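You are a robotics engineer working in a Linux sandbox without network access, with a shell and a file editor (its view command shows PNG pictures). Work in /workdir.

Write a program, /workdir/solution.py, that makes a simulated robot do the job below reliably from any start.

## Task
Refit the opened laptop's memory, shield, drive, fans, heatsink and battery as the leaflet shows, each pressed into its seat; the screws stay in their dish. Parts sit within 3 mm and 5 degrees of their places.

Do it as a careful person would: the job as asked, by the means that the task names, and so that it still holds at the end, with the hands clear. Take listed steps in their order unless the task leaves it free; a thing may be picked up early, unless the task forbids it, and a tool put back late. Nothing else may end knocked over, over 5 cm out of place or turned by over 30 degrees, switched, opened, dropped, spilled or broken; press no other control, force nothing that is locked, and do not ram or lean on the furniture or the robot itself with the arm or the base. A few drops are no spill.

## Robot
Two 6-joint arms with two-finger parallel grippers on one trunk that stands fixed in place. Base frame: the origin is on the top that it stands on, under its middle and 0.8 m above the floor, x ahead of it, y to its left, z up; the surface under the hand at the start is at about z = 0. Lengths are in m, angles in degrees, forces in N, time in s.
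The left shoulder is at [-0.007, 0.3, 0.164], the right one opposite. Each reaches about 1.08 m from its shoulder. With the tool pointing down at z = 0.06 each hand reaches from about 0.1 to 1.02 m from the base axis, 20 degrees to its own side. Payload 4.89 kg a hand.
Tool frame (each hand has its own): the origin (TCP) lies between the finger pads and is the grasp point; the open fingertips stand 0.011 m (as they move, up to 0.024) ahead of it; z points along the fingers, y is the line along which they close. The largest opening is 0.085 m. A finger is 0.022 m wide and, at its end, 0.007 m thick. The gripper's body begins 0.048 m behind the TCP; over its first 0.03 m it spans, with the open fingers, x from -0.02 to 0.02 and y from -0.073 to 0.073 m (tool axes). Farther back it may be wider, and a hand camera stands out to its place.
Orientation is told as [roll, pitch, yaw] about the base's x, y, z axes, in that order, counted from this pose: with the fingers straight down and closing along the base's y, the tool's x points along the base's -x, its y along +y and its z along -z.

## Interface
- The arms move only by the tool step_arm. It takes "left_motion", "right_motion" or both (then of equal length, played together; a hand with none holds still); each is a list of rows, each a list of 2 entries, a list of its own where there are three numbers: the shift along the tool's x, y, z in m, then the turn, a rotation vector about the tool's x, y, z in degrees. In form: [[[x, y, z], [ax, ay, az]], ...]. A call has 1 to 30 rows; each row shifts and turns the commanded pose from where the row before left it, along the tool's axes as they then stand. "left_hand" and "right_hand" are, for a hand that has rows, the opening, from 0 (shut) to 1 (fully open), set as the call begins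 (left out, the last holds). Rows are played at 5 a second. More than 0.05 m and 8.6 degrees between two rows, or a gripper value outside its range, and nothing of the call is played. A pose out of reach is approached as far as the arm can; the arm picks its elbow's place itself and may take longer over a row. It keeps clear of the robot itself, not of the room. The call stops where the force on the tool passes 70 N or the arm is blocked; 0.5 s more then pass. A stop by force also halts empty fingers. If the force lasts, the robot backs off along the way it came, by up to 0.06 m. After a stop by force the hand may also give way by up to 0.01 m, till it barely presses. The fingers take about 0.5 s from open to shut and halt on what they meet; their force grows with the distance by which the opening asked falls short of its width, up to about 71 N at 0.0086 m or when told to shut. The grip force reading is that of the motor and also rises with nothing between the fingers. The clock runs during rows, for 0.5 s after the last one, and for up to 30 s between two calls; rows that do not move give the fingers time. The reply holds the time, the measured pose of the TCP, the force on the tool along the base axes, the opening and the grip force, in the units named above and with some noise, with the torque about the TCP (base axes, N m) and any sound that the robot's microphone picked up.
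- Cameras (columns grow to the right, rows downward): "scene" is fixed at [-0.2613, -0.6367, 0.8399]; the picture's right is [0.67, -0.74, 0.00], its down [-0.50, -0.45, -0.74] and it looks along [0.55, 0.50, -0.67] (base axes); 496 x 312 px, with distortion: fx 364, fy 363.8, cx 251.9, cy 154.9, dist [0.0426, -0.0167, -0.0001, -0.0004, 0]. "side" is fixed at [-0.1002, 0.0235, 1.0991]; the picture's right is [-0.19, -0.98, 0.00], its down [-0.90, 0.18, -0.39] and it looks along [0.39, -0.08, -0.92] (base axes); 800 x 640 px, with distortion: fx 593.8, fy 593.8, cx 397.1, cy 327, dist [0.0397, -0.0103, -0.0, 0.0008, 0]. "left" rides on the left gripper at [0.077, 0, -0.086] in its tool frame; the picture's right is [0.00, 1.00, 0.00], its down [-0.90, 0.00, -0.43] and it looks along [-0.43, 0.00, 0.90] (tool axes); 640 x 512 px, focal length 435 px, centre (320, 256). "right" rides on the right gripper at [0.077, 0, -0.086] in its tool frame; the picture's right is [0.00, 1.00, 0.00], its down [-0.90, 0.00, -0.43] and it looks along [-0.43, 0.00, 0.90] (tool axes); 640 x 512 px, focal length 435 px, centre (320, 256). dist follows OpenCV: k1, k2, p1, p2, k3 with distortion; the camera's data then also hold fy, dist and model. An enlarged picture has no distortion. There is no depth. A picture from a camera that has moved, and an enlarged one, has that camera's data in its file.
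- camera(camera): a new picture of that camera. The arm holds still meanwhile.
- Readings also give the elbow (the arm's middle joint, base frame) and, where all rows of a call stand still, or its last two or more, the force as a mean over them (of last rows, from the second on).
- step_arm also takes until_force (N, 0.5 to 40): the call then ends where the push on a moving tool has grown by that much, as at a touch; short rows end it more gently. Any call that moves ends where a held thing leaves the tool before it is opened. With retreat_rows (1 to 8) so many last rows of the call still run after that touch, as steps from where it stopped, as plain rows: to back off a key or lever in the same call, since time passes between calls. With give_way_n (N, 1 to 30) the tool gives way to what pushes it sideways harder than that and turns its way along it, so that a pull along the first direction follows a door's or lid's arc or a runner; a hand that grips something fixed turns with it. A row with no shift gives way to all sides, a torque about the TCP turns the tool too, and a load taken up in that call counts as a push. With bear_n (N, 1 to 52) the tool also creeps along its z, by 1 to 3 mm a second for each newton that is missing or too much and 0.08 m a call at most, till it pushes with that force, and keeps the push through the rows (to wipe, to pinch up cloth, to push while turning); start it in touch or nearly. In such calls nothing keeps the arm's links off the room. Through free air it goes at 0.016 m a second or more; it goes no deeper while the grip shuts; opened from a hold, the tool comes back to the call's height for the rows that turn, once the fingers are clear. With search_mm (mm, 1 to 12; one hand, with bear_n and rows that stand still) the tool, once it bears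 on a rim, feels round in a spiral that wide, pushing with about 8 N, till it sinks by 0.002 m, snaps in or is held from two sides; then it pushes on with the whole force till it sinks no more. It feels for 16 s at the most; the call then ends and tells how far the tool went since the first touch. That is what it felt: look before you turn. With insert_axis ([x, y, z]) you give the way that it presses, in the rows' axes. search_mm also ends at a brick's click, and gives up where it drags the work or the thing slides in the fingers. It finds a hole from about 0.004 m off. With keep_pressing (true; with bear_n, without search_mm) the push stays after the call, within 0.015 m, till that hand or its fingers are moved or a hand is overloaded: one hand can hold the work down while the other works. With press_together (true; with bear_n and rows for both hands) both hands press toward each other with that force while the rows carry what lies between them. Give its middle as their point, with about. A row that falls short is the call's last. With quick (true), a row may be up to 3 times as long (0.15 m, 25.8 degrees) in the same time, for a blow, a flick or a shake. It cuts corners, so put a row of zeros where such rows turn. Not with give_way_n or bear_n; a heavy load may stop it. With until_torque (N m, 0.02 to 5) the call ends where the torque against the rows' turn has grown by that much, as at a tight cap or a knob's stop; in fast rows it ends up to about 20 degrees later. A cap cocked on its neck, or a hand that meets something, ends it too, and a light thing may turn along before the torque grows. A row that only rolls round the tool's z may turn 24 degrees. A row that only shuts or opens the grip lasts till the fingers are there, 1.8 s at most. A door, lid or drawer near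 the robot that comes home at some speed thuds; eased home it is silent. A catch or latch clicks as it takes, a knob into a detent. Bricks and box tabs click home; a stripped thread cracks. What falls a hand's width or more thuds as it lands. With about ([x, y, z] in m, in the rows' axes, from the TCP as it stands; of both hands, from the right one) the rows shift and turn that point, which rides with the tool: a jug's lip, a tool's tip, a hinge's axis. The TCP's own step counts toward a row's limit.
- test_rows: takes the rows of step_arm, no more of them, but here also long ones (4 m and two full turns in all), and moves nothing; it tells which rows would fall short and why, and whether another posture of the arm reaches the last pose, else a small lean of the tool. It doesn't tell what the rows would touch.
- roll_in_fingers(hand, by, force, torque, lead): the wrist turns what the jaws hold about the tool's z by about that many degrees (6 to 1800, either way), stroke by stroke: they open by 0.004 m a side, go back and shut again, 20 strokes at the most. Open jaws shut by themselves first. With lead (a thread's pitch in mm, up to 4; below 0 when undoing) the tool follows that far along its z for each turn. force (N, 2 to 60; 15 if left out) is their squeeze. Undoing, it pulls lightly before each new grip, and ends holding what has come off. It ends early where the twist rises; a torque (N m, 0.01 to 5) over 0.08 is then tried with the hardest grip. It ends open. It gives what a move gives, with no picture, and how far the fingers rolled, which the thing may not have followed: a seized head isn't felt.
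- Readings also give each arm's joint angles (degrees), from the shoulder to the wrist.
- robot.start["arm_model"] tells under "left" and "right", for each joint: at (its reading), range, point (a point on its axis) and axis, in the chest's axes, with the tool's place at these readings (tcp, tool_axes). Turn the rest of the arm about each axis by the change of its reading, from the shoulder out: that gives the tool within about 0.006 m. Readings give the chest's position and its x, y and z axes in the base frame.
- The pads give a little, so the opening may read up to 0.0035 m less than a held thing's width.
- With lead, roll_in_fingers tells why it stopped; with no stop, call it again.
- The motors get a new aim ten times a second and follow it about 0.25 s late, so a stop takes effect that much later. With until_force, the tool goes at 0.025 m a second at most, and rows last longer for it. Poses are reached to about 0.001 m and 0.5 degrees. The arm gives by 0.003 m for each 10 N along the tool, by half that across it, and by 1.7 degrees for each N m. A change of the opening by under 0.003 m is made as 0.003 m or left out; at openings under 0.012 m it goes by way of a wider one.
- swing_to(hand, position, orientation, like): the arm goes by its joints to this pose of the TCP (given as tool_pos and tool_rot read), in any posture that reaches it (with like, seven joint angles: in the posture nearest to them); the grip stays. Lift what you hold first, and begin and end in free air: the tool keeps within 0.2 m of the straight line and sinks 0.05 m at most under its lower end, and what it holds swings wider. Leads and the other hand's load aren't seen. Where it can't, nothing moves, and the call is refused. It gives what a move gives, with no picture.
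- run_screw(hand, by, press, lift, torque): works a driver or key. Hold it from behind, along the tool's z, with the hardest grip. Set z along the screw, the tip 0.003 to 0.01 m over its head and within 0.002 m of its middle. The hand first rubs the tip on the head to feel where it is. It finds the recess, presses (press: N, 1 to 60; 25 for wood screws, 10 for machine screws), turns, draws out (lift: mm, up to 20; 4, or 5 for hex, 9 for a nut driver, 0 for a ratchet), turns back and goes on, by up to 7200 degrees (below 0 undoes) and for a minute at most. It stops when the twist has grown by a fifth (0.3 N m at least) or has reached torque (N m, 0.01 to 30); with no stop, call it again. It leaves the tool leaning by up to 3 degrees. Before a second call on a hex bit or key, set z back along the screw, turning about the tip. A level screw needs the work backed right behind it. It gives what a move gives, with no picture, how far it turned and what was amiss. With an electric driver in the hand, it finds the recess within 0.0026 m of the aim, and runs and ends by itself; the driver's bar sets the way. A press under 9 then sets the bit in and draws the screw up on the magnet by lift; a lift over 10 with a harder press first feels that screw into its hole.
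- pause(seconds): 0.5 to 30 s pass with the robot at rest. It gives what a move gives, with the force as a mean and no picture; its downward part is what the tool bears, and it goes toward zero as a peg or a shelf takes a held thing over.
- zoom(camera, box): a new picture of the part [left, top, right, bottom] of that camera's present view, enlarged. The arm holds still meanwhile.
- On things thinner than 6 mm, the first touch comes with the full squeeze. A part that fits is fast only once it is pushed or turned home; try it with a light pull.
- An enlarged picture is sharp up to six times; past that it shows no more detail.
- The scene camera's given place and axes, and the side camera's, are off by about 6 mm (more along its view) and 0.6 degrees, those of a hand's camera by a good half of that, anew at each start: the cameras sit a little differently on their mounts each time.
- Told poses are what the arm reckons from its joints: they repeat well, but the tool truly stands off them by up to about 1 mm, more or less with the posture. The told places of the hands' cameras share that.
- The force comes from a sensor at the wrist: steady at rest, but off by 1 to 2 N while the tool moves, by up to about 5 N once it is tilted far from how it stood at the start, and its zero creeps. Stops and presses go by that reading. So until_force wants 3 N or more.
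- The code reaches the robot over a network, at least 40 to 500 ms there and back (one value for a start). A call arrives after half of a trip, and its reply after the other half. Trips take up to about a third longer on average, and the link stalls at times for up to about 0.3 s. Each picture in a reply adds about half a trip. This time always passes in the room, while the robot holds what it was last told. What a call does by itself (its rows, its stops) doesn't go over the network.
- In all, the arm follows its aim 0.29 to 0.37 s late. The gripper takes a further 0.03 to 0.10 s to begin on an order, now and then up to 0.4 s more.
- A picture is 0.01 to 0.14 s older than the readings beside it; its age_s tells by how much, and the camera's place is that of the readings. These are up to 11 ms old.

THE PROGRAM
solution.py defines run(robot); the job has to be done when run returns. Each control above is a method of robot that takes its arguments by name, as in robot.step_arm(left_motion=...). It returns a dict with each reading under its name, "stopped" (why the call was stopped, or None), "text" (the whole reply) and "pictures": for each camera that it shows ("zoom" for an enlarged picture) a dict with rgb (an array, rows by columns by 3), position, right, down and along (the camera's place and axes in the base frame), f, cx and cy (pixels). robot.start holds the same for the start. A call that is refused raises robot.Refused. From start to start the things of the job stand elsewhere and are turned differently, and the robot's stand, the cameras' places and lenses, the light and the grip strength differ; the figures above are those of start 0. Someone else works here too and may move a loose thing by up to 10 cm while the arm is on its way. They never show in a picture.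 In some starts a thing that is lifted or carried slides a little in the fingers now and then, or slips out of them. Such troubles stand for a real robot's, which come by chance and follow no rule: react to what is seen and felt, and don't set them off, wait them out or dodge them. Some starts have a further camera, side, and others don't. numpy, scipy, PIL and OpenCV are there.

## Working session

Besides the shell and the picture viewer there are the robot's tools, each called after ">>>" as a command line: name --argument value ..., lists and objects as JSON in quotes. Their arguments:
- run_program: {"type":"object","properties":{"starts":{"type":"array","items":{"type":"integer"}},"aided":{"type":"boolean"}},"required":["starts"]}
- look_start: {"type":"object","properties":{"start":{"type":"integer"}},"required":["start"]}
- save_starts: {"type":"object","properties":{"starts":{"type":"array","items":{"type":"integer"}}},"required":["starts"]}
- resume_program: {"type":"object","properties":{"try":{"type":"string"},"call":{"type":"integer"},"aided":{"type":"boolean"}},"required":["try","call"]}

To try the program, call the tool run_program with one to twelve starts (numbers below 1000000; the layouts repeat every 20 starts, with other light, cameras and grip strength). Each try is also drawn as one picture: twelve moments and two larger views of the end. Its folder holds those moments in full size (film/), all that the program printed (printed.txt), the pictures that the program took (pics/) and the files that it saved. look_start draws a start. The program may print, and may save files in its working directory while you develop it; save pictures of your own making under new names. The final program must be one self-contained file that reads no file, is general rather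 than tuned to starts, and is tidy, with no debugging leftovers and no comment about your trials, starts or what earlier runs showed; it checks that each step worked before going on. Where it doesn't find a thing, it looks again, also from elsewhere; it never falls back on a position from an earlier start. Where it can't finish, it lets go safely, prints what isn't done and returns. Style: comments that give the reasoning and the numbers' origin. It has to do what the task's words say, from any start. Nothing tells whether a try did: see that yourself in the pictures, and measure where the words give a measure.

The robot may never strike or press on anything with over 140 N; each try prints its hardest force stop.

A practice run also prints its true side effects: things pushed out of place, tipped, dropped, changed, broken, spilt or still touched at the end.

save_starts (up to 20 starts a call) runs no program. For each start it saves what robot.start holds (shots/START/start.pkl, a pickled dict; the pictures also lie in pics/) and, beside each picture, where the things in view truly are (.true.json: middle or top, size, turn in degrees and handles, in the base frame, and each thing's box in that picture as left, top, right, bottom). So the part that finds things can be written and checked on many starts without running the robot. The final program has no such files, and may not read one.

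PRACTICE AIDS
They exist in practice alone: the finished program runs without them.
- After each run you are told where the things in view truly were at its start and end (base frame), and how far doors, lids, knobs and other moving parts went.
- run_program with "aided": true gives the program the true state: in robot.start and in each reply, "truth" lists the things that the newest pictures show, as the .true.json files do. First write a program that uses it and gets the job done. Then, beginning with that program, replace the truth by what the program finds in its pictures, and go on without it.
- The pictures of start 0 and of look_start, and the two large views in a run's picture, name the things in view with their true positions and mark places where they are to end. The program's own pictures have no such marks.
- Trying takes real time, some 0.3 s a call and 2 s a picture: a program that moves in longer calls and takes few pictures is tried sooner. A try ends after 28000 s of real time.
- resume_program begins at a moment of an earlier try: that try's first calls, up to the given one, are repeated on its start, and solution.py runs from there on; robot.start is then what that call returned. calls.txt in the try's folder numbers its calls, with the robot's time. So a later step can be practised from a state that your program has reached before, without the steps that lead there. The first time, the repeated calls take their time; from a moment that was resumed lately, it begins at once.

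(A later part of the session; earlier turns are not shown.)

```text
truly, at the start (base frame, m): memory module middle [0.235, 0.12, 0.016], turned -90.0 degrees; memory shield middle [0.17, 0.12, 0.013], turned -90.0 degrees; teal ssd middle [0.203, 0.025, 0.016], turned 0.0 degrees; brown cooling fan middle [0.191, 0.317, 0.018], turned -90.0 degrees; black cooling fan middle [0.195, 0.227, 0.018], turned -90.0 degrees; heatsink middle [0.342, 0.181, 0.016], turned -90.0 degrees; laptop battery middle [0.474, -0.43, 0.005], turned -90.0 degrees; keyboard ribbon cable middle [0.338, -0.314, 0.009], turned to -0.0 degrees (shut 0.0, open 50.0); bit magnetiser middle [0.435, -0.021, 0.01], turned -90.0 degrees; backlight ribbon cable middle [0.326, -0.339, 0.01], turned to -0.0 degrees (shut 0.0, open 50.0); sensor ribbon cable middle [0.327, -0.35, 0.01], turned to -0.0 degrees (shut 0.0, open 50.0); touchpad ribbon cable middle [0.338, -0.276, 0.009], turned to -0.0 degrees (shut 0.0, open 50.0); usb board ribbon cable middle [0.331, -0.38, 0.009], turned to -0.0 degrees (shut 0.0, open 50.0); keyboard connector latch middle [0.314, -0.314, 0.012], turned to -0.0 degrees (shut 0.0, open 90.0); usb board connector latch middle [0.314, -0.379, 0.012], turned to -0.0 degrees (shut 0.0, open 90.0); red screwdriver middle [0.33, -0.062, 0.007], turned 98.0 degrees
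truly, at the end (base frame, m): memory module middle [0.235, 0.12, 0.016], turned -90.0 degrees; memory shield middle [0.17, 0.12, 0.013], turned -90.0 degrees; teal ssd middle [0.203, 0.025, 0.016], turned 0.0 degrees; brown cooling fan middle [0.271, -0.182, 0.011], turned -91.0 degrees; black cooling fan middle [0.274, -0.406, 0.011], turned -90.0 degrees; heatsink middle [0.262, -0.299, 0.012], turned -90.0 degrees; laptop battery middle [0.474, -0.43, 0.005], turned -90.0 degrees; opened laptop middle [0.298, -0.299, 0.012], turned -90.0 degrees; keyboard connector latch middle [0.315, -0.313, 0.012], turned to -0.0 degrees (shut 0.0, open 90.0); blue precision screwdriver middle [0.152, -0.287, 0.011], turned 1.0 degrees; backlight connector latch middle [0.315, -0.338, 0.012], turned to -0.0 degrees (shut 0.0, open 90.0); laptop lid middle [0.299, -0.299, 0.003], turned to -0.0 degrees (shut 0.0, open 135.0); sensor connector latch middle [0.315, -0.349, 0.012], turned to -0.0 degrees (shut 0.0, open 90.0); touchpad connector latch middle [0.314, -0.275, 0.012], turned to -0.0 degrees (shut 0.0, open 90.0); backlight ribbon cable middle [0.326, -0.338, 0.01], turned to -0.0 degrees (shut 0.0, open 50.0); usb board connector latch middle [0.314, -0.379, 0.012], turned to -0.0 degrees (shut 0.0, open 90.0)
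truly, parts that move: keyboard ribbon cable turns from 0 (shut) to 50 (open) degrees: -0 at the start, -0 to -0 on the way, -0 at the end; backlight ribbon cable turns from 0 (shut) to 50 (open) degrees: -0 at the start, -0 to -0 on the way, -0 at the end; sensor ribbon cable turns from 0 (shut) to 50 (open) degrees: -0 at the start, -0 to -0 on the way, -0 at the end; touchpad ribbon cable turns from 0 (shut) to 50 (open) degrees: -0 at the start, -0 to -0 on the way, -0 at the end; usb board ribbon cable turns from 0 (shut) to 50 (open) degrees: -0 at the start, -0 to -0 on the way, -0 at the end; keyboard connector latch turns from 0 (shut) to 90 (open) degrees: -0 at the start, -0 to -0 on the way, -0 at the end; usb board connector latch turns from 0 (shut) to 90 (open) degrees: -0 at the start, -0 to -0 on the way, -0 at the end; red antenna lead turns from 0 (shut) to 150 (open) degrees: 150 at the start, 150 to 150 on the way, 150 at the end
real 976 s; 0 troubles; sss 3 seated

start 68: the program ran to its end; ended at 580 s after 273 calls; force stops 0; side effects: none; picture: runs/112_start68/film.png
truly, at the start (base frame, m): memory module middle [0.229, 0.121, 0.016], turned -90.0 degrees; memory shield middle [0.163, 0.122, 0.013], turned -90.0 degrees; teal ssd middle [0.196, 0.026, 0.016], turned 0.0 degrees; brown cooling fan middle [0.186, 0.319, 0.018], turned -90.0 degrees; black cooling fan middle [0.189, 0.228, 0.018], turned -90.0 degrees; heatsink middle [0.336, 0.181, 0.016], turned -90.0 degrees; laptop battery middle [0.474, -0.43, 0.005], turned -90.0 degrees; keyboard ribbon cable middle [0.338, -0.314, 0.009], turned to -0.0 degrees (shut 0.0, open 50.0); backlight ribbon cable middle [0.326, -0.339, 0.01], turned to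 -0.0 degrees (shut 0.0, open 50.0); sensor ribbon cable middle [0.327, -0.35, 0.01], turned to -0.0 degrees (shut 0.0, open 50.0); usb board ribbon cable middle [0.331, -0.38, 0.009], turned to -0.0 degrees (shut 0.0, open 50.0); touchpad ribbon cable middle [0.338, -0.276, 0.009], turned to -0.0 degrees (shut 0.0, open 50.0); red antenna lead middle [0.362, -0.503, 0.045], turned to 150.0 degrees (shut 0.0, open 150.0); keyboard connector latch middle [0.314, -0.314, 0.012], turned to -0.0 degrees (shut 0.0, open 90.0); usb board connector latch middle [0.314, -0.379, 0.012], turned to -0.0 degrees (shut 0.0, open 90.0); laptop lid middle [0.299, -0.3, 0.003], turned to -0.0 degrees (shut 0.0, open 135.0)
truly, at the end (base frame, m): memory module middle [0.229, 0.121, 0.016], turned -90.0 degrees; memory shield middle [0.163, 0.122, 0.013], turned -90.0 degrees; teal ssd middle [0.196, 0.026, 0.016], turned 0.0 degrees; brown cooling fan middle [0.271, -0.182, 0.011], turned -90.0 degrees; black cooling fan middle [0.274, -0.408, 0.011], turned -90.0 degrees; heatsink middle [0.262, -0.3, 0.012], turned -90.0 degrees; laptop battery middle [0.474, -0.43, 0.005], turned -90.0 degrees; opened laptop middle [0.298, -0.3, 0.012], turned -90.0 degrees; keyboard connector latch middle [0.315, -0.314, 0.012], turned to -0.0 degrees (shut 0.0, open 90.0); blue precision screwdriver middle [0.152, -0.287, 0.011], turned 1.0 degrees; backlight connector latch middle [0.315, -0.339, 0.012], turned to -0.0 degrees (shut 0.0, open 90.0); laptop lid middle [0.299, -0.3, 0.003], turned to -0.0 degrees (shut 0.0, open 135.0); touchpad connector latch middle [0.314, -0.276, 0.012], turned to -0.0 degrees (shut 0.0, open 90.0); sensor connector latch middle [0.315, -0.35, 0.012],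 turned to -0.0 degrees (shut 0.0, open 90.0); backlight ribbon cable middle [0.326, -0.339, 0.01], turned to -0.0 degrees (shut 0.0, open 50.0); usb board connector latch middle [0.314, -0.379, 0.012], turned to -0.0 degrees (shut 0.0, open 90.0)
truly, parts that move: keyboard ribbon cable turns from 0 (shut) to 50 (open) degrees: -0 at the start, -0 to -0 on the way, 0 at the end; backlight ribbon cable turns from 0 (shut) to 50 (open) degrees: -0 at the start, -0 to -0 on the way, -0 at the end; sensor ribbon cable turns from 0 (shut) to 50 (open) degrees: -0 at the start, -0 to -0 on the way, -0 at the end; usb board ribbon cable turns from 0 (shut) to 50 (open) degrees: -0 at the start, -0 to -0 on the way, 0 at the end; touchpad ribbon cable turns from 0 (shut) to 50 (open) degrees: -0 at the start, -0 to -0 on the way, -0 at the end; red antenna lead turns from 0 (shut) to 150 (open) degrees: 150 at the start, 150 to 150 on the way, 150 at the end; keyboard connector latch turns from 0 (shut) to 90 (open) degrees: -0 at the start, -0 to -0 on the way, -0 at the end; usb board connector latch turns from 0 (shut) to 90 (open) degrees: -0 at the start, -0 to -0 on the way, -0 at the end
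real 839 s; 0 troubles; sss 3 seated

start 65: the program ran to its end; ended at 542 s after 260 calls; force stops 0; side effects: none; picture: runs/112_start65/film.png
truly, at the start (base frame, m): memory module middle [0.235, 0.12, 0.016], turned -90.0 degrees; memory shield middle [0.17, 0.12, 0.013], turned -90.0 degrees; teal ssd middle [0.203, 0.025, 0.016], turned 0.0 degrees; brown cooling fan middle [0.191, 0.317, 0.018], turned -90.0 degrees; black cooling fan middle [0.195, 0.227, 0.018], turned -90.0 degrees; heatsink middle [0.342, 0.181, 0.016], turned -90.0 degrees; laptop battery middle [0.474, -0.43, 0.005], turned -90.0 degrees; drive tester middle [0.59, -0.66, 0.012], turned -90.0 degrees; test button middle [0.584, -0.693, 0.026], slid to -0.0 (shut 0.0, open 0.002); laptop leaflet middle [0.581, -0.044, 0.133], turned -89.0 degrees; bit magnetiser middle [0.435, -0.021, 0.01], turned -90.0 degrees; drive tester plug middle [0.728, -0.8, 0.15], turned -90.0 degrees; red screwdriver middle [0.33, -0.062, 0.007], turned 98.0 degrees; nylon spudger middle [0.38, -0.635, 0.003], turned 87.0 degrees; laptop parts rest middle [0.265, 0.175, 0.008], turned -90.0 degrees; drive tester cord middle [0.696, -0.758, 0.026]
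truly, at the end (base frame, m): memory module middle [0.235, 0.12, 0.016], turned -90.0 degrees; memory shield middle [0.17, 0.12, 0.013], turned -90.0 degrees; teal ssd middle [0.203, 0.025, 0.016], turned 0.0 degrees; brown cooling fan middle [0.271, -0.182, 0.011], turned -91.0 degrees; black cooling fan middle [0.274, -0.408, 0.011], turned -90.0 degrees; heatsink middle [0.262, -0.3, 0.012], turned -90.0 degrees; laptop battery middle [0.474, -0.43, 0.005], turned -90.0 degrees; opened laptop middle [0.298, -0.3, 0.012], turned -90.0 degrees; keyboard connector latch middle [0.314, -0.314, 0.012], turned to -0.0 degrees (shut 0.0, open 90.0); blue precision screwdriver middle [0.152, -0.287, 0.011], turned 1.0 degrees; backlight connector latch middle [0.315, -0.339, 0.012], turned to -0.0 degrees (shut 0.0, open 90.0); sensor connector latch middle [0.315, -0.35, 0.012], turned to -0.0 degrees (shut 0.0, open 90.0); laptop lid middle [0.299, -0.3, 0.003], turned to -0.0 degrees (shut 0.0, open 135.0); touchpad connector latch middle [0.314, -0.276, 0.012], turned to -0.0 degrees (shut 0.0, open 90.0); backlight ribbon cable middle [0.326, -0.339, 0.01], turned to -0.0 degrees (shut 0.0, open 50.0); usb board connector latch middle [0.314, -0.379, 0.012], turned to -0.0 degrees (shut 0.0, open 90.0)
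truly, parts that move: test button slides from 0 (shut) to 2 (open) mm: -0 at the start, -0 to -0 on the way, -0 at the end; right fan wheel turns from 0 (shut) to 360 (open) degrees: -0 at the start, -0.3 to 0.3 on the way, 0.3 at the end; tweezers leg turns from 0 (shut) to 3 (open) degrees: -0 at the start, -0 to -0 on the way, -0 at the end; usb board ribbon cable turns from 0 (shut) to 50 (open) degrees: -0 at the start, -0 to -0 on the way, -0 at the end; white antenna lead turns from 0 (shut) to 150 (open) degrees: 0 at the start, 0 to 0 on the way, 0 at the end; left fan wheel turns from 0 (shut) to 360 (open) degrees: 0 at the start, -0.2 to 0 on the way, -0.2 at the end; audio board ribbon cable turns from 0 (shut) to 50 (open) degrees: -0 at the start, -0 to -0 on the way, -0 at the end; keyboard connector latch turns from 0 (shut) to 90 (open) degrees: -0 at the start, -0 to -0 on the way, -0 at the end
real 773 s; 0 troubles; sspss 3 seated

start 60: the program ran to its end; ended at 637 s after 319 calls; force stops 0; side effects: none; picture: runs/112_start60/film.png
truly, at the start (base frame, m): memory module middle [0.235, 0.12, 0.016], turned -90.0 degrees; memory shield middle [0.17, 0.12, 0.013], turned -90.0 degrees; teal ssd middle [0.203, 0.025, 0.016], turned 0.0 degrees; brown cooling fan middle [0.191, 0.317, 0.018], turned -90.0 degrees; black cooling fan middle [0.195, 0.227, 0.018], turned -90.0 degrees; heatsink middle [0.342, 0.181, 0.016], turned -90.0 degrees; laptop battery middle [0.474, -0.43, 0.005], turned -90.0 degrees; keyboard ribbon cable middle [0.338, -0.314, 0.009], turned to -0.0 degrees (shut 0.0, open 50.0); sensor ribbon cable middle [0.327, -0.35, 0.01], turned to -0.0 degrees (shut 0.0, open 50.0); backlight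 ribbon cable middle [0.326, -0.339, 0.01], turned to -0.0 degrees (shut 0.0, open 50.0); usb board ribbon cable middle [0.331, -0.38, 0.009], turned to -0.0 degrees (shut 0.0, open 50.0); red antenna lead middle [0.362, -0.503, 0.045], turned to 150.0 degrees (shut 0.0, open 150.0); touchpad ribbon cable middle [0.338, -0.276, 0.009], turned to -0.0 degrees (shut 0.0, open 50.0); keyboard connector latch middle [0.314, -0.314, 0.012], turned to -0.0 degrees (shut 0.0, open 90.0); bit magnetiser middle [0.435, -0.021, 0.01], turned -90.0 degrees; laptop lid middle [0.299, -0.3, 0.003], turned to -0.0 degrees (shut 0.0, open 135.0)
truly, at the end (base frame, m): memory module middle [0.235, 0.12, 0.016], turned -90.0 degrees; memory shield middle [0.17, 0.12, 0.013], turned -90.0 degrees; teal ssd middle [0.203, 0.025, 0.016], turned 0.0 degrees; brown cooling fan middle [0.271, -0.182, 0.011], turned -91.0 degrees; black cooling fan middle [0.274, -0.408, 0.011], turned -90.0 degrees; heatsink middle [0.262, -0.3, 0.012], turned -90.0 degrees; laptop battery middle [0.474, -0.43, 0.005], turned -90.0 degrees; opened laptop middle [0.298, -0.3, 0.012], turned -90.0 degrees; keyboard connector latch middle [0.315, -0.314, 0.012], turned to -0.0 degrees (shut 0.0, open 90.0); blue precision screwdriver middle [0.152, -0.287, 0.011], turned 1.0 degrees; backlight connector latch middle [0.315, -0.339, 0.012], turned to -0.0 degrees (shut 0.0, open 90.0); touchpad connector latch middle [0.314, -0.276, 0.012], turned to -0.0 degrees (shut 0.0, open 90.0); laptop lid middle [0.299, -0.3, 0.003], turned to -0.0 degrees (shut 0.0, open 135.0); sensor connector latch middle [0.315, -0.35, 0.012], turned to -0.0 degrees (shut 0.0, open 90.0); backlight ribbon cable middle [0.326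, -0.339, 0.01], turned to -0.0 degrees (shut 0.0, open 50.0); sensor ribbon cable middle [0.327, -0.35, 0.01], turned to -0.0 degrees (shut 0.0, open 50.0)
truly, parts that move: keyboard ribbon cable turns from 0 (shut) to 50 (open) degrees: -0 at the start, -0 to -0 on the way, 0 at the end; sensor ribbon cable turns from 0 (shut) to 50 (open) degrees: -0 at the start, -0 to -0 on the way, -0 at the end; backlight ribbon cable turns from 0 (shut) to 50 (open) degrees: -0 at the start, -0 to -0 on the way, -0 at the end; usb board ribbon cable turns from 0 (shut) to 50 (open) degrees: -0 at the start, -0 to -0 on the way, -0 at the end; red antenna lead turns from 0 (shut) to 150 (open) degrees: 150 at the start, 150 to 150 on the way, 150 at the end; touchpad ribbon cable turns from 0 (shut) to 50 (open) degrees: -0 at the start, -0 to -0 on the way, 0 at the end; keyboard connector latch turns from 0 (shut) to 90 (open) degrees: -0 at the start, -0 to -0 on the way, -0 at the end; laptop lid turns from 0 (shut) to 135 (open) degrees: -0 at the start, -0 to -0 on the way, -0 at the end
real 927 s; 0 troubles; sspspss 3 seated

start 61: the program ran to its end; ended at 761 s after 368 calls; force stops 0; side effects: none; picture: runs/112_start61/film.png
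truly, at the start (base frame, m): memory module middle [0.235, 0.12, 0.016], turned -90.0 degrees; memory shield middle [0.17, 0.12, 0.013], turned -90.0 degrees; teal ssd middle [0.203, 0.025, 0.016], turned 0.0 degrees; brown cooling fan middle [0.191, 0.317, 0.018], turned -90.0 degrees; black cooling fan middle [0.195, 0.227, 0.018], turned -90.0 degrees; heatsink middle [0.342, 0.181, 0.016], turned -90.0 degrees; laptop battery middle [0.474, -0.43, 0.005], turned -90.0 degrees; laptop leaflet middle [0.581, -0.005, 0.133], turned -91.0 degrees; red antenna lead middle [0.362, -0.503, 0.045], turned to 150.0 degrees (shut 0.0, open 150.0); bit magnetiser middle [0.435, -0.021, 0.01], turned -90.0 degrees; red screwdriver middle [0.33, -0.062, 0.007], turned 98.0 degrees; drive tester middle [0.59, -0.66, 0.012], turned -90.0 degrees; usb board ribbon cable middle [0.331, -0.38, 0.009], turned to -0.0 degrees (shut 0.0, open 50.0); test button middle [0.584, -0.693, 0.026], slid to -0.0 (shut 0.0, open 0.002); laptop parts rest middle [0.265, 0.175, 0.008], turned -90.0 degrees; white antenna lead middle [0.271, -0.104, 0.005], turned to 0.0 degrees (shut 0.0, open 150.0)
truly, at the end (base frame, m): memory module middle [0.235, 0.12, 0.016], turned -90.0 degrees; memory shield middle [0.17, 0.12, 0.013], turned -90.0 degrees; teal ssd middle [0.203, 0.025, 0.016], turned 0.0 degrees; brown cooling fan middle [0.272, -0.177, 0.011], turned -89.0 degrees; black cooling fan middle [0.276, -0.402, 0.011], turned -89.0 degrees; heatsink middle [0.263, -0.295, 0.012], turned -90.0 degrees; laptop battery middle [0.474, -0.43, 0.005], turned -90.0 degrees; opened laptop middle [0.299, -0.295, 0.012], turned -90.0 degrees; keyboard connector latch middle [0.316, -0.308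, 0.012], turned to -0.0 degrees (shut 0.0, open 90.0); backlight connector latch middle [0.317, -0.334, 0.012], turned to -0.0 degrees (shut 0.0, open 90.0); blue precision screwdriver middle [0.152, -0.287, 0.011], turned 1.0 degrees; touchpad connector latch middle [0.316, -0.271, 0.012], turned to -0.0 degrees (shut 0.0, open 90.0); sensor connector latch middle [0.317, -0.345, 0.012], turned to -0.0 degrees (shut 0.0, open 90.0); laptop lid middle [0.301, -0.295, 0.003], turned to -0.0 degrees (shut 0.0, open 135.0); backlight ribbon cable middle [0.328, -0.334, 0.01], turned to 0.0 degrees (shut 0.0, open 50.0); usb board connector latch middle [0.316, -0.374, 0.012], turned to -0.0 degrees (shut 0.0, open 90.0)
truly, parts that move: red antenna lead turns from 0 (shut) to 150 (open) degrees: 150 at the start, 150 to 150 on the way, 150 at the end; usb board ribbon cable turns from 0 (shut) to 50 (open) degrees: -0 at the start, -0 to -0 on the way, -0 at the end; test button slides from 0 (shut) to 2 (open) mm: -0 at the start, -0 to -0 on the way, -0 at the end; white antenna lead turns from 0 (shut) to 150 (open) degrees: 0 at the start, 0 to 0 on the way, 0 at the end; right fan wheel turns from 0 (shut) to 360 (open) degrees: -0 at the start, -0.7 to -0 on the way, 0 at the end; sensor ribbon cable turns from 0 (shut) to 50 (open) degrees: -0 at the start, -0 to -0 on the way, -0 at the end; left fan wheel turns from 0 (shut) to 360 (open) degrees: 0 at the start, -0.4 to 0 on the way, -0.4 at the end; audio board connector latch turns from 0 (shut) to 90 (open) degrees: -0 at the start, -0 to -0 on the way, -0 at the end
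real 1045 s; 0 troubles; sssps 3 seated

start 66: the program ran to its end; ended at 657 s after 324 calls; force stops 0; side effects: none; picture: runs/112_start66/film.png
truly, at the start (base frame, m): memory module middle [0.235, 0.12, 0.016], turned -90.0 degrees; memory shield middle [0.17, 0.12, 0.013], turned -90.0 degrees; teal ssd middle [0.203, 0.025, 0.016], turned 0.0 degrees; brown cooling fan middle [0.191, 0.317, 0.018], turned -90.0 degrees; black cooling fan middle [0.195, 0.227, 0.018], turned -90.0 degrees; heatsink middle [0.342, 0.181, 0.016], turned -90.0 degrees; laptop battery middle [0.548, -0.434, 0.003], turned 95.0 degrees; touchpad ribbon cable middle [0.338, -0.276, 0.009], turned to -0.0 degrees (shut 0.0, open 50.0); audio board ribbon cable middle [0.325, -0.217, 0.01], turned to -0.0 degrees (shut 0.0, open 50.0); touchpad connector latch middle [0.314, -0.276, 0.012], turned to -0.0 degrees (shut 0.0, open 90.0); audio board connector latch middle [0.314, -0.218, 0.012], turned to -0.0 degrees (shut 0.0, open 90.0); keyboard ribbon cable middle [0.338, -0.314, 0.009], turned to -0.0 degrees (shut 0.0, open 50.0); keyboard connector latch middle [0.314, -0.314, 0.012], turned to -0.0 degrees (shut 0.0, open 90.0); backlight ribbon cable middle [0.326, -0.339, 0.01], turned to -0.0 degrees (shut 0.0, open 50.0); backlight connector latch middle [0.315, -0.339, 0.012], turned to -0.0 degrees (shut 0.0, open 90.0); sensor ribbon cable middle [0.327, -0.35, 0.01], turned to -0.0 degrees (shut 0.0, open 50.0)
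truly, at the end (base frame, m): memory module middle [0.235, 0.12, 0.016], turned -90.0 degrees; memory shield middle [0.17, 0.12, 0.013], turned -90.0 degrees; teal ssd middle [0.203, 0.025, 0.016], turned 0.0 degrees; brown cooling fan middle [0.271, -0.183, 0.011], turned -90.0 degrees; black cooling fan middle [0.274, -0.407, 0.011], turned -89.0 degrees; heatsink middle [0.262, -0.3, 0.012], turned -90.0 degrees; laptop battery middle [0.548, -0.434, 0.003], turned 95.0 degrees; opened laptop middle [0.298, -0.3, 0.012], turned -90.0 degrees; keyboard connector latch middle [0.315, -0.314, 0.012], turned to -0.0 degrees (shut 0.0, open 90.0); blue precision screwdriver middle [0.152, -0.287, 0.011], turned 1.0 degrees; backlight connector latch middle [0.315, -0.339, 0.012], turned to -0.0 degrees (shut 0.0, open 90.0); laptop lid middle [0.299, -0.3, 0.003], turned to -0.0 degrees (shut 0.0, open 135.0); touchpad connector latch middle [0.314, -0.276, 0.012], turned to -0.0 degrees (shut 0.0, open 90.0); sensor connector latch middle [0.315, -0.35, 0.012], turned to -0.0 degrees (shut 0.0, open 90.0); backlight ribbon cable middle [0.326, -0.339, 0.01], turned to -0.0 degrees (shut 0.0, open 50.0); usb board connector latch middle [0.314, -0.379, 0.012], turned to -0.0 degrees (shut 0.0, open 90.0)
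truly, parts that move: touchpad ribbon cable turns from 0 (shut) to 50 (open) degrees: -0 at the start, -0 to -0 on the way, 0 at the end; audio board ribbon cable turns from 0 (shut) to 50 (open) degrees: -0 at the start, -0 to -0 on the way, -0 at the end; touchpad connector latch turns from 0 (shut) to 90 (open) degrees: -0 at the start, -0 to -0 on the way, -0 at the end; audio board connector latch turns from 0 (shut) to 90 (open) degrees: -0 at the start, -0 to -0 on the way, -0 at the end; keyboard ribbon cable turns from 0 (shut) to 50 (open) degrees: -0 at the start, -0 to -0 on the way, 0 at the end; keyboard connector latch turns from 0 (shut) to 90 (open) degrees: -0 at the start, -0 to -0 on the way, -0 at the end; backlight ribbon cable turns from 0 (shut) to 50 (open) degrees: -0 at the start, -0 to -0 on the way, -0 at the end; backlight connector latch turns from 0 (shut) to 90 (open) degrees: -0 at the start, -0 to -0 on the way, -0 at the end
real 937 s; 0 troubles; ssppsss 3 seated

start 69: the program ran to its end; ended at 692 s after 348 calls; force stops 0; side effects: none; picture: runs/112_start69/film.png
truly, at the start (base frame, m): memory module middle [0.235, 0.12, 0.016], turned -90.0 degrees; memory shield middle [0.17, 0.12, 0.013], turned -90.0 degrees; teal ssd middle [0.203, 0.025, 0.016], turned 0.0 degrees; brown cooling fan middle [0.191, 0.317, 0.018], turned -90.0 degrees; black cooling fan middle [0.195, 0.227, 0.018], turned -90.0 degrees; heatsink middle [0.342, 0.181, 0.016], turned -90.0 degrees; laptop battery middle [0.474, -0.43, 0.005], turned -90.0 degrees; red antenna lead middle [0.362, -0.503, 0.045], turned to 150.0 degrees (shut 0.0, open 150.0); bit magnetiser middle [0.435, -0.021, 0.01], turned -90.0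 degrees; laptop leaflet middle [0.581, -0.048, 0.133], turned -92.0 degrees; red screwdriver middle [0.33, -0.062, 0.007], turned 98.0 degrees; usb board ribbon cable middle [0.331, -0.38, 0.009], turned to -0.0 degrees (shut 0.0, open 50.0); usb board connector latch middle [0.314, -0.379, 0.012], turned to -0.0 degrees (shut 0.0, open 90.0); sensor ribbon cable middle [0.327, -0.35, 0.01], turned to -0.0 degrees (shut 0.0, open 50.0); backlight ribbon cable middle [0.326, -0.339, 0.01], turned to -0.0 degrees (shut 0.0, open 50.0); keyboard ribbon cable middle [0.338, -0.314, 0.009], turned to -0.0 degrees (shut 0.0, open 50.0)
truly, at the end (base frame, m): memory module middle [0.235, 0.12, 0.016], turned -90.0 degrees; memory shield middle [0.17, 0.12, 0.013], turned -90.0 degrees; teal ssd middle [0.203, 0.025, 0.016], turned 0.0 degrees; brown cooling fan middle [0.271, -0.182, 0.011], turned -89.0 degrees; black cooling fan middle [0.274, -0.407, 0.011], turned -90.0 degrees; heatsink middle [0.262, -0.3, 0.013], turned -90.0 degrees; laptop battery middle [0.474, -0.43, 0.005], turned -90.0 degrees; white antenna lead middle [0.271, -0.103, 0.005], turned to 0.0 degrees (shut 0.0, open 150.0); left fan wheel middle [0.283, -0.179, 0.011], turned to 0.4 degrees (shut 0.0, open 360.0); audio board connector latch middle [0.314, -0.217, 0.012], turned to -0.0 degrees (shut 0.0, open 90.0); audio board ribbon cable middle [0.325, -0.216, 0.01], turned to -0.0 degrees (shut 0.0, open 50.0); red screwdriver middle [0.33, -0.062, 0.007], turned 98.0 degrees; touchpad connector latch middle [0.314, -0.275, 0.012], turned to -0.0 degrees (shut 0.0, open 90.0); touchpad ribbon cable middle [0.338, -0.275, 0.009], turned to -0.0 degrees (shut 0.0, open 50.0); opened laptop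 middle [0.298, -0.299, 0.012], turned -90.0 degrees; laptop lid middle [0.299, -0.299, 0.003], turned to -0.0 degrees (shut 0.0, open 135.0)
truly, parts that move: red antenna lead turns from 0 (shut) to 150 (open) degrees: 150 at the start, 150 to 150 on the way, 150 at the end; usb board ribbon cable turns from 0 (shut) to 50 (open) degrees: -0 at the start, -0 to -0 on the way, -0 at the end; usb board connector latch turns from 0 (shut) to 90 (open) degrees: -0 at the start, -0 to -0 on the way, -0 at the end; sensor ribbon cable turns from 0 (shut) to 50 (open) degrees: -0 at the start, -0 to -0 on the way, -0 at the end; backlight ribbon cable turns from 0 (shut) to 50 (open) degrees: -0 at the start, -0 to -0 on the way, -0 at the end; keyboard ribbon cable turns from 0 (shut) to 50 (open) degrees: -0 at the start, -0 to -0 on the way, -0 at the end; tweezers leg turns from 0 (shut) to 3 (open) degrees: -0 at the start, -0 to -0 on the way, -0 at the end; white antenna lead turns from 0 (shut) to 150 (open) degrees: 0 at the start, 0 to 0 on the way, 0 at the end
<run_path>.Trouble: the heatsink does not go into its seat

real 956 s; 0 troubles; ssp 2 seated

start 72: the program ran to its end; ended at 670 s after 306 calls; force stops 0; side effects: none; picture: runs/112_start72/film.png
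truly, at the start (base frame, m): memory module middle [0.281, 0.48, 0.016], turned -89.0 degrees; memory shield middle [0.216, 0.479, 0.013], turned -89.0 degrees; teal ssd middle [0.251, 0.385, 0.016], turned 1.0 degrees; brown cooling fan middle [0.233, 0.677, 0.018], turned -89.0 degrees; black cooling fan middle [0.239, 0.586, 0.018], turned -89.0 degrees; heatsink middle [0.387, 0.543, 0.016], turned -89.0 degrees; laptop battery middle [0.524, -0.08, 0.005], turned -90.0 degrees; keyboard connector latch middle [0.365, 0.036, 0.012], turned to -0.0 degrees (shut 0.0, open 90.0); backlight connector latch middle [0.365, 0.011, 0.012], turned to -0.0 degrees (shut 0.0, open 90.0); keyboard ribbon cable middle [0.388, 0.036, 0.009], turned to -0.0 degrees (shut 0.0, open 50.0); touchpad connector latch middle [0.364, 0.074, 0.012], turned to -0.0 degrees (shut 0.0, open 90.0); backlight ribbon cable middle [0.376, 0.011, 0.01], turned to -0.0 degrees (shut 0.0, open 50.0); sensor ribbon cable middle [0.377, 0.0, 0.01], turned to -0.0 degrees (shut 0.0, open 50.0); touchpad ribbon cable middle [0.388, 0.073, 0.009], turned to -0.0 degrees (shut 0.0, open 50.0); opened laptop middle [0.348, 0.05, 0.012], turned -90.0 degrees; usb board connector latch middle [0.364, -0.029, 0.012], turned to -0.0 degrees (shut 0.0, open 90.0)
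truly, at the end (base frame, m): memory module middle [0.281, 0.48, 0.016], turned -89.0 degrees; memory shield middle [0.216, 0.479, 0.013], turned -89.0 degrees; teal ssd middle [0.251, 0.385, 0.016], turned 1.0 degrees; brown cooling fan middle [0.322, 0.168, 0.011], turned -91.0 degrees; black cooling fan middle [0.325, -0.056, 0.011], turned -91.0 degrees; heatsink middle [0.31, 0.052, 0.016], turned -89.0 degrees; laptop battery middle [0.524, -0.08, 0.005], turned -90.0 degrees; right fan wheel middle [0.333, -0.063, 0.011], turned to 0.2 degrees (shut 0.0, open 360.0); blue precision screwdriver middle [0.202, 0.063, 0.011], turned 1.0 degrees; usb board connector latch middle [0.365, -0.028, 0.012], turned to -0.0 degrees (shut 0.0, open 90.0); sensor connector latch middle [0.365, 0.001, 0.012], turned to -0.0 degrees (shut 0.0, open 90.0); opened laptop middle [0.349, 0.051, 0.012], turned -90.0 degrees; backlight connector latch middle [0.366, 0.012, 0.012], turned to -0.0 degrees (shut 0.0, open 90.0); usb board ribbon cable middle [0.381, -0.029, 0.009], turned to 0.0 degrees (shut 0.0, open 50.0); sensor ribbon cable middle [0.377, 0.001, 0.01], turned to -0.0 degrees (shut 0.0, open 50.0); backlight ribbon cable middle [0.377, 0.012, 0.01], turned to -0.0 degrees (shut 0.0, open 50.0)
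truly, parts that move: keyboard connector latch turns from 0 (shut) to 90 (open) degrees: -0 at the start, -0 to -0 on the way, -0 at the end; backlight connector latch turns from 0 (shut) to 90 (open) degrees: -0 at the start, -0 to -0 on the way, -0 at the end; keyboard ribbon cable turns from 0 (shut) to 50 (open) degrees: -0 at the start, -0 to -0 on the way, 0 at the end; touchpad connector latch turns from 0 (shut) to 90 (open) degrees: -0 at the start, -0 to -0 on the way, -0 at the end; backlight ribbon cable turns from 0 (shut) to 50 (open) degrees: -0 at the start, -0 to -0 on the way, -0 at the end; sensor ribbon cable turns from 0 (shut) to 50 (open) degrees: -0 at the start, -0 to -0 on the way, -0 at the end; touchpad ribbon cable turns from 0 (shut) to 50 (open) degrees: -0 at the start, -0 to -0 on the way, 0 at the end; usb board connector latch turns from 0 (shut) to 90 (open) degrees: -0 at the start, -0 to -0 on the way, -0 at the end
<run_path>.Trouble: the heatsink does not go into its seat

real 974 s; 1 troubles; sspsp 2 seated

start 78: the program ran to its end; ended at 722 s after 318 calls; force stops 0; side effects: none; picture: runs/112_start78/film.png
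truly, at the start (base frame, m): memory module middle [0.227, 0.735, 0.016], turned -92.0 degrees; memory shield middle [0.162, 0.738, 0.013], turned -92.0 degrees; teal ssd middle [0.191, 0.642, 0.016], turned -2.0 degrees; brown cooling fan middle [0.19, 0.934, 0.018], turned -92.0 degrees; black cooling fan middle [0.191, 0.843, 0.018], turned -92.0 degrees; heatsink middle [0.336, 0.792, 0.016], turned -92.0 degrees; laptop battery middle [0.474, 0.17, 0.005], turned -90.0 degrees; red antenna lead middle [0.363, 0.097, 0.045], turned to 150.0 degrees (shut 0.0, open 150.0); nylon spudger middle [0.38, -0.035, 0.003], turned 87.0 degrees; test button middle [0.584, -0.093, 0.026], slid to -0.0 (shut 0.0, open 0.002); drive tester middle [0.59, -0.06, 0.012], turned -90.0 degrees; tweezers leg middle [0.313, 0.057, 0.004], turned to -0.0 degrees (shut 0.0, open 3.0); steel tweezers middle [0.323, 0.063, 0.005], turned -90.0 degrees; laptop parts rest middle [0.259, 0.789, 0.008], turned -92.0 degrees; left fan wheel middle [0.202, 0.936, 0.018], turned to 0.0 degrees (shut 0.0, open 360.0); right fan wheel middle [0.198, 0.836, 0.018], turned to -0.0 degrees (shut 0.0, open 360.0)
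truly, at the end (base frame, m): memory module middle [0.227, 0.735, 0.016], turned -92.0 degrees; memory shield middle [0.162, 0.738, 0.013], turned -92.0 degrees; teal ssd middle [0.191, 0.642, 0.016], turned -2.0 degrees; brown cooling fan middle [0.271, 0.419, 0.011], turned -89.0 degrees; black cooling fan middle [0.273, 0.194, 0.011], turned -90.0 degrees; heatsink middle [0.261, 0.301, 0.014], turned -90.0 degrees; laptop battery middle [0.474, 0.17, 0.005], turned -90.0 degrees; right fan wheel middle [0.281, 0.187, 0.011], turned to 0.9 degrees (shut 0.0, open 360.0); blue precision screwdriver middle [0.152, 0.313, 0.011], turned 1.0 degrees; usb board connector latch middle [0.313, 0.222, 0.012], turned to -0.0 degrees (shut 0.0, open 90.0); sensor connector latch middle [0.314, 0.251, 0.012], turned to -0.0 degrees (shut 0.0, open 90.0); backlight connector latch middle [0.314, 0.262, 0.012], turned to -0.0 degrees (shut 0.0, open 90.0); opened laptop middle [0.297, 0.301, 0.012], turned -90.0 degrees; usb board ribbon cable middle [0.33, 0.221, 0.009], turned to 0.0 degrees (shut 0.0, open 50.0); sensor ribbon cable middle [0.326, 0.251, 0.01], turned to -0.0 degrees (shut 0.0, open 50.0); backlight ribbon cable middle [0.325, 0.262, 0.01], turned to -0.0 degrees (shut 0.0, open 50.0)
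truly, parts that move: red antenna lead turns from 0 (shut) to 150 (open) degrees: 150 at the start, 150 to 150 on the way, 150 at the end; test button slides from 0 (shut) to 2 (open) mm: -0 at the start, -0 to -0 on the way, -0 at the end; tweezers leg turns from 0 (shut) to 3 (open) degrees: -0 at the start, -0 to -0 on the way, -0 at the end; left fan wheel turns from 0 (shut) to 360 (open) degrees: 0 at the start, -0.3 to 0 on the way, -0.1 at the end; right fan wheel turns from 0 (shut) to 360 (open) degrees: -0 at the start, -0.1 to 0.9 on the way, 0.9 at the end; usb board connector latch turns from 0 (shut) to 90 (open) degrees: -0 at the start, -0 to -0 on the way, -0 at the end; spray pump head slides from 0 (shut) to 6 (open) mm: -0 at the start, -0 to -0 on the way, -0 at the end; syringe plunger slides from 0 (shut) to 30 (open) mm: 0 at the start, 0 to 0 on the way, 0 at the end
<run_path>.Trouble: the heatsink does not go into its seat

real 1025 s; 0 troubles; ssps 2 seated
```

```bash
cd /workdir; for s in 60 66 69 78 62 64 68 61 63 67 65 72; do echo "== $s $(grep -h 'SEATED brown' runs/112_start$s/log.txt | cut -c33-)"; grep -h "SCAN" runs/112_start$s/log.txt | cut -c17-; done
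```

```text
== 60  (0.07 -0.33 0.01 | 0.18 0.50 0.21)
yaw 0.9 False
(-9.2 -1.0 0.7)  0.18  0.19 | (-9.3 -0.8 -1.0)  0.05  0.25 | (-9.0  0.4 -0.6)  0.06  0.18 | (-8.7  1.5 -0.2)  0.04  0.01 ss
(-7.1 -0.6 0.6)  0.14  0.17 | (-6.3 -0.3 1.7)  0.24  0.12 | (-6.1  0.4 1.4)  0.17  0.20 | (-5.9  0.9 0.5)  0.18  0.19 ss
(-3.0 -1.8 -0.6)  0.01  0.19 | (-2.8 -1.0 -0.5)  0.05  0.23 | (-2.7  0.9 -0.5)  0.02  0.24 | (-2.9  1.2 -0.5)  0.04  0.21 ss
(-0.4 -1.5 -0.1)  0.01  0.13 | (-0.4 -1.0 -0.5) -0.00  0.01 | (-0.3 -0.4 -0.4) -0.00  0.08 | (-0.1  0.5 -0.9)  0.05  0.24 ss
end -0.00
== 66  (-0.06 -0.19 -0.07 | 0.17 -0.05 -0.03)
yaw 0.9 False
(-10.6 -0.9 3.7)  0.16  0.17 | (-9.9 -0.5 2.7)  0.03  0.23 | (-10.4  0.7 2.3)  0.03  0.09 | (-10.5  1.4 2.5) -0.01  0.09 ss
(-7.2 -1.4 2.2)  0.00  0.02 | (-7.4 -0.1 2.0)  0.05 -0.00 | (-7.3  0.9 3.1)  0.23  0.26 | (-7.9  1.9 1.4) -0.01  0.22 ss
(-5.5 -1.5 1.6)  0.01  0.02 | (-5.7 -0.5 1.5)  0.02  0.10 | (-5.3  0.8 1.3)  0.05  0.06 | (-5.7  1.6 1.2)  0.05  0.23 ss
(-2.9 -0.9 1.6)  0.01  0.04 | (-3.3 -0.6 1.9)  0.07  0.06 | (-2.9  0.1 1.2)  0.02  0.01 | (-3.1  1.2 1.9)  0.00  0.10 ss
end 0.01
== 69  (-0.07 -0.16 -0.04 | -0.03 -0.11 -0.21)
yaw 0.9 False
(-8.9 -0.5 2.8)  0.18  0.27 | (-9.3  0.7 1.1) -0.12  0.21 | (-9.2  1.2 1.5) -0.03 -0.01 | (-9.5  2.2 1.1) -0.07 -0.13 ss
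(-6.6 -1.1 1.2) -0.06 -0.02 | (-6.0  0.5 1.3) -0.01  0.05 | (-6.2  1.3 1.3) -0.12 -0.04 | (-6.6  2.1 1.4) -0.08 -0.02 ss
(-3.4 -1.5 0.9)  0.06 -0.11 | (-3.7  0.0 1.0) -0.03  0.00 | (-3.3  0.5 1.4) -0.09 -0.05 | (-3.0  2.1 1.0) -0.12  0.11 ss
(-0.2 -1.4 1.3) -0.10  0.07 | ( 0.0  0.0 1.6)  0.04 -0.04 | (-0.1  0.9 1.2)  0.01  0.02 | ( 0.2  2.4 0.9) -0.09  0.07 ss
end -0.08
== 78  (0.10 -0.28 -0.29 | 0.19 0.25 0.44)
yaw 0.9 True
(-10.0 -0.2 5.0)  0.27  0.25 | (-9.7  0.1 4.7)  0.03  0.06 | (-9.3  1.1 5.1)  0.08  0.03 | (-9.8  2.0 5.1)  0.06  0.04 ss
(-6.9 -0.3 4.8)  0.01  0.09 | (-7.1  0.0 4.9)  0.09  0.08 | (-6.5  1.0 5.0)  0.13  0.10 | (-6.5  2.4 4.7)  0.10  0.11 ss
(-3.6 -1.0 4.6)  0.01  0.05 | (-3.7  0.3 4.8)  0.11  0.24 | (-3.7  1.0 5.2)  0.11  0.19 | (-3.4  2.6 5.1)  0.11  0.06 ss
(-0.6 -0.8 5.1)  0.07  0.08 | (-1.2  0.1 5.2) -0.00  0.02 | (-0.5  1.0 5.0)  0.04  0.04 | (-0.2  2.4 4.8)  0.04  0.02 ss
end 0.03
== 62  (-0.06 0.09 -0.17 | -0.04 -0.29 0.28)
yaw 0 False
(-7.5 -1.2 2.3)  0.21  0.22 | (-7.5 -0.7 0.2)  0.03  0.20 | (-7.1  0.0 0.5)  0.03  0.12 | (-7.6  1.4 0.3)  0.04  0.07 ss
(-4.1 -1.7 -0.1)  0.09  0.13 | (-4.6  0.0 0.3)  0.07  0.09 | (-4.4  0.7 0.2)  0.01  0.13 | (-4.1  1.9 0.2)  0.12  0.14 ss
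(-1.3 -0.9 0.0)  0.04  0.13 | (-1.4  0.3 0.4)  0.07  0.05 | (-1.4  1.2 0.2)  0.10  0.25 | (-1.6  2.4 0.3)  0.06  0.25 ss
( 1.7 -0.5 0.2) -0.01  0.07 | ( 1.6 -0.0 0.6)  0.04  0.11 | ( 2.0  0.9 0.4)  0.10  0.04 | ( 1.9  2.5 0.6)  0.07  0.16 ss
end 0.08
== 64  (-0.08 0.07 -0.02 | -0.26 -0.06 0.04)
yaw 0 True
(-9.3 -0.2 4.0)  0.23  0.22 | (-10.1  0.8 1.8)  0.03  0.01 | (-9.6  1.2 2.2) -0.02 -0.10 | (-9.5  2.4 1.9)  0.07  0.13 ss
(-7.0 -0.5 1.8)  0.01  0.09 | (-6.9  0.6 1.8) -0.00  0.09 | (-7.5  1.3 2.4) -0.01 -0.03 | (-6.4  2.2 1.9)  0.08  0.16 ss
(-3.9 -0.5 1.9)  0.09  0.07 | (-4.4  0.2 1.5)  0.04  0.09 | (-3.9  2.0 1.8)  0.10  0.16 | (-3.8  2.2 2.0)  0.02  0.24 ss
(-0.9 -0.4 1.2)  0.01 -0.01 | (-1.0  0.4 2.1)  0.03 -0.04 | (-0.6  1.4 2.4) -0.05  0.02 | (-1.1  2.6 2.2)  0.03 -0.02 ss
end 0.02
== 68  (0.06 -0.21 0.20 | 0.67 0.56 0.05)
yaw 0 False
(-10.0 -0.7 3.5)  0.30  0.29 | (-10.4 -0.5 1.4)  0.20  0.30 | (-10.0  0.2 1.6)  0.01  0.30 | (-9.6  1.4 1.6)  0.10  0.27 ss
(-7.0 -1.8 1.4)  0.13  0.23 | (-6.5 -0.3 1.1)  0.13  0.21 | (-7.2  0.6 1.2)  0.04  0.07 | (-6.8  1.8 1.2)  0.08  0.14 ss
(-4.2 -1.7 1.5)  0.19  0.08 | (-4.1 -0.3 0.8)  0.08  0.21 | (-3.9  0.6 1.3)  0.08  0.11 | (-3.8  1.3 1.0)  0.07  0.10 ss
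(-1.0 -1.5 1.3)  0.04  0.10 | (-0.9 -0.8 0.8)  0.09  0.06 | (-0.4  0.3 0.9)  0.05  0.09 | (-1.2  1.9 1.1)  0.12  0.25 ss
end 0.10
== 61  (-0.06 -0.07 0.07 | -0.17 0.37 -0.01)
yaw 0 False
(-8.8 -0.9 2.0)  0.16  0.28 | (-8.4 -0.0 1.8)  0.03  0.01 | (-8.5  0.4 2.4)  0.05  0.01 | (-8.2  1.2 1.9) -0.01 -0.03 ss
(-5.5 -1.8 2.3)  0.02  0.01 | (-4.8 -1.0 2.3)  0.04 -0.00 | (-5.4 -0.4 2.1)  0.01  0.09 | (-5.5  1.0 2.1) -0.05  0.01 ss
(-2.9 -2.1 2.1)  0.01  0.05 | (-2.6 -1.2 1.7)  0.00  0.19 | (-2.3 -0.5 1.7) -0.07  0.07 | (-3.0  0.3 1.9) -0.07  0.05 ss
( 0.2 -2.7 2.0)  0.08  0.25 | ( 0.6 -2.2 1.8) -0.01 -0.09 | ( 0.8 -0.3 1.8) -0.04 -0.00 | ( 0.0 -0.1 1.5)  0.07 -0.03 ss
end -0.07
== 63  (0.01 0.03 -0.20 | -0.68 0.11 -0.39)
yaw -0.6 True
(-7.2 -1.3 2.9)  0.10  0.27 | (-6.8 -0.9 0.4) -0.04  0.22 | (-7.2 -0.2 0.8) -0.05  0.24 | (-6.8  0.5 0.6)  0.02  0.06 ss
(-4.4 -2.2 0.6) -0.13  0.07 | (-4.0 -1.8 1.1)  0.01  0.08 | (-4.3 -0.2 0.7)  0.02  0.01 | (-3.9  0.5 1.0)  0.00 -0.05 ss
(-1.4 -2.5 1.1) -0.04  0.05 | (-1.1 -2.1 0.8)  0.07  0.23 | (-1.0 -0.2 0.7) -0.02  0.05 | (-0.8 -0.1 0.8) -0.06  0.02 ss
( 2.2 -2.6 1.0) -0.03  0.15 | ( 1.7 -1.5 0.5)  0.02  0.10 | ( 1.9 -1.0 0.4) -0.04 -0.06 | ( 1.8 -0.0 0.6)  0.05 -0.01 ss
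end -0.02
== 67  (-0.06 -0.02 0.10 | -0.06 0.14 -0.44)
yaw -0.6 True
(-9.2 -0.7 1.7)  0.28  0.15 | (-9.4 -0.6 0.1) -0.04  0.04 | (-9.5  0.4 0.4) -0.06 -0.05 | (-9.1  1.4 0.7)  0.09 -0.08 ss
(-6.3 -1.7 0.6) -0.03 -0.05 | (-6.7 -0.8 0.3) -0.13 -0.04 | (-6.2 -0.4 0.5) -0.04  0.04 | (-6.3  1.4 0.5) -0.10 -0.06 ss
(-3.9 -2.0 -0.0) -0.05 -0.12 | (-3.6 -1.8 0.2)  0.03 -0.08 | (-3.6 -0.3 0.3) -0.15 -0.07 | (-3.4  0.0 0.2) -0.04  0.04 ss
(-0.3 -3.2 0.4)  0.10 -0.11 | (-0.9 -2.2 0.5)  0.06 -0.07 | (-0.6 -2.0 0.3) -0.08 -0.05 | (-0.4 -0.3 0.1) -0.05 -0.05 ss
end -0.04
== 65  (-0.11 -0.00 0.15 | -0.14 0.09 -0.16)
yaw -0.6 False
(-10.1 -1.1 4.0)  0.23  0.21 | (-9.9 -0.5 2.3)  0.08  0.20 | (-10.0  0.5 2.4)  0.07  0.12 | (-10.4  1.6 2.1) -0.03  0.11 ss
(-7.2 -1.9 1.8) -0.05 -0.03 | (-7.7 -0.6 3.8)  0.19  0.17 | (-7.2  0.4 2.0)  0.02  0.03 | (-6.9  0.7 1.7)  0.03  0.15 ss
(-4.1 -1.7 2.2) -0.00  0.17 | (-3.9 -1.2 2.0) -0.02  0.06 | (-4.4 -0.1 1.9)  0.05  0.08 | (-4.9  0.6 2.1) -0.04  0.14 ssp
(-1.4 -2.0 2.5) -0.02 -0.05 | (-1.0 -1.7 2.8) -0.02 -0.02 | (-1.7 -0.8 3.2) -0.07 -0.02 | (-1.4 -0.1 2.7)  0.01  0.02 ssps
end -0.04
== 72  (-0.11 0.10 0.08 | 0.15 -0.18 -0.25)
yaw -0.6 True
(-9.8  0.1 4.3)  0.32  0.35 | (-10.3  0.6 1.0)  0.03  0.33 | (-10.7  1.8 1.0)  0.08  0.29 | (-10.2  2.5 1.3)  0.03  0.31 ss
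(-7.5 -0.7 0.6)  0.03  0.27 | (-7.1  0.4 1.2)  0.04  0.26 | (-7.8  0.9 0.9)  0.02  0.04 | (-7.9  2.2 1.1)  0.02  0.08 ss
(-4.9 -0.4 0.9) -0.06  0.25 | (-5.1  0.6 0.8)  0.01  0.23 | (-4.8  1.6 1.2)  0.12  0.04 | (-5.3  2.2 0.6)  0.03  0.10 ss
(-2.5 -0.5 1.1)  0.01  0.23 | (-2.2  0.4 0.5)  0.04  0.21 | (-2.7  1.2 1.3)  0.07  0.12 | (-2.4  2.2 1.0)  0.21  0.33 ss
end 0.06
```

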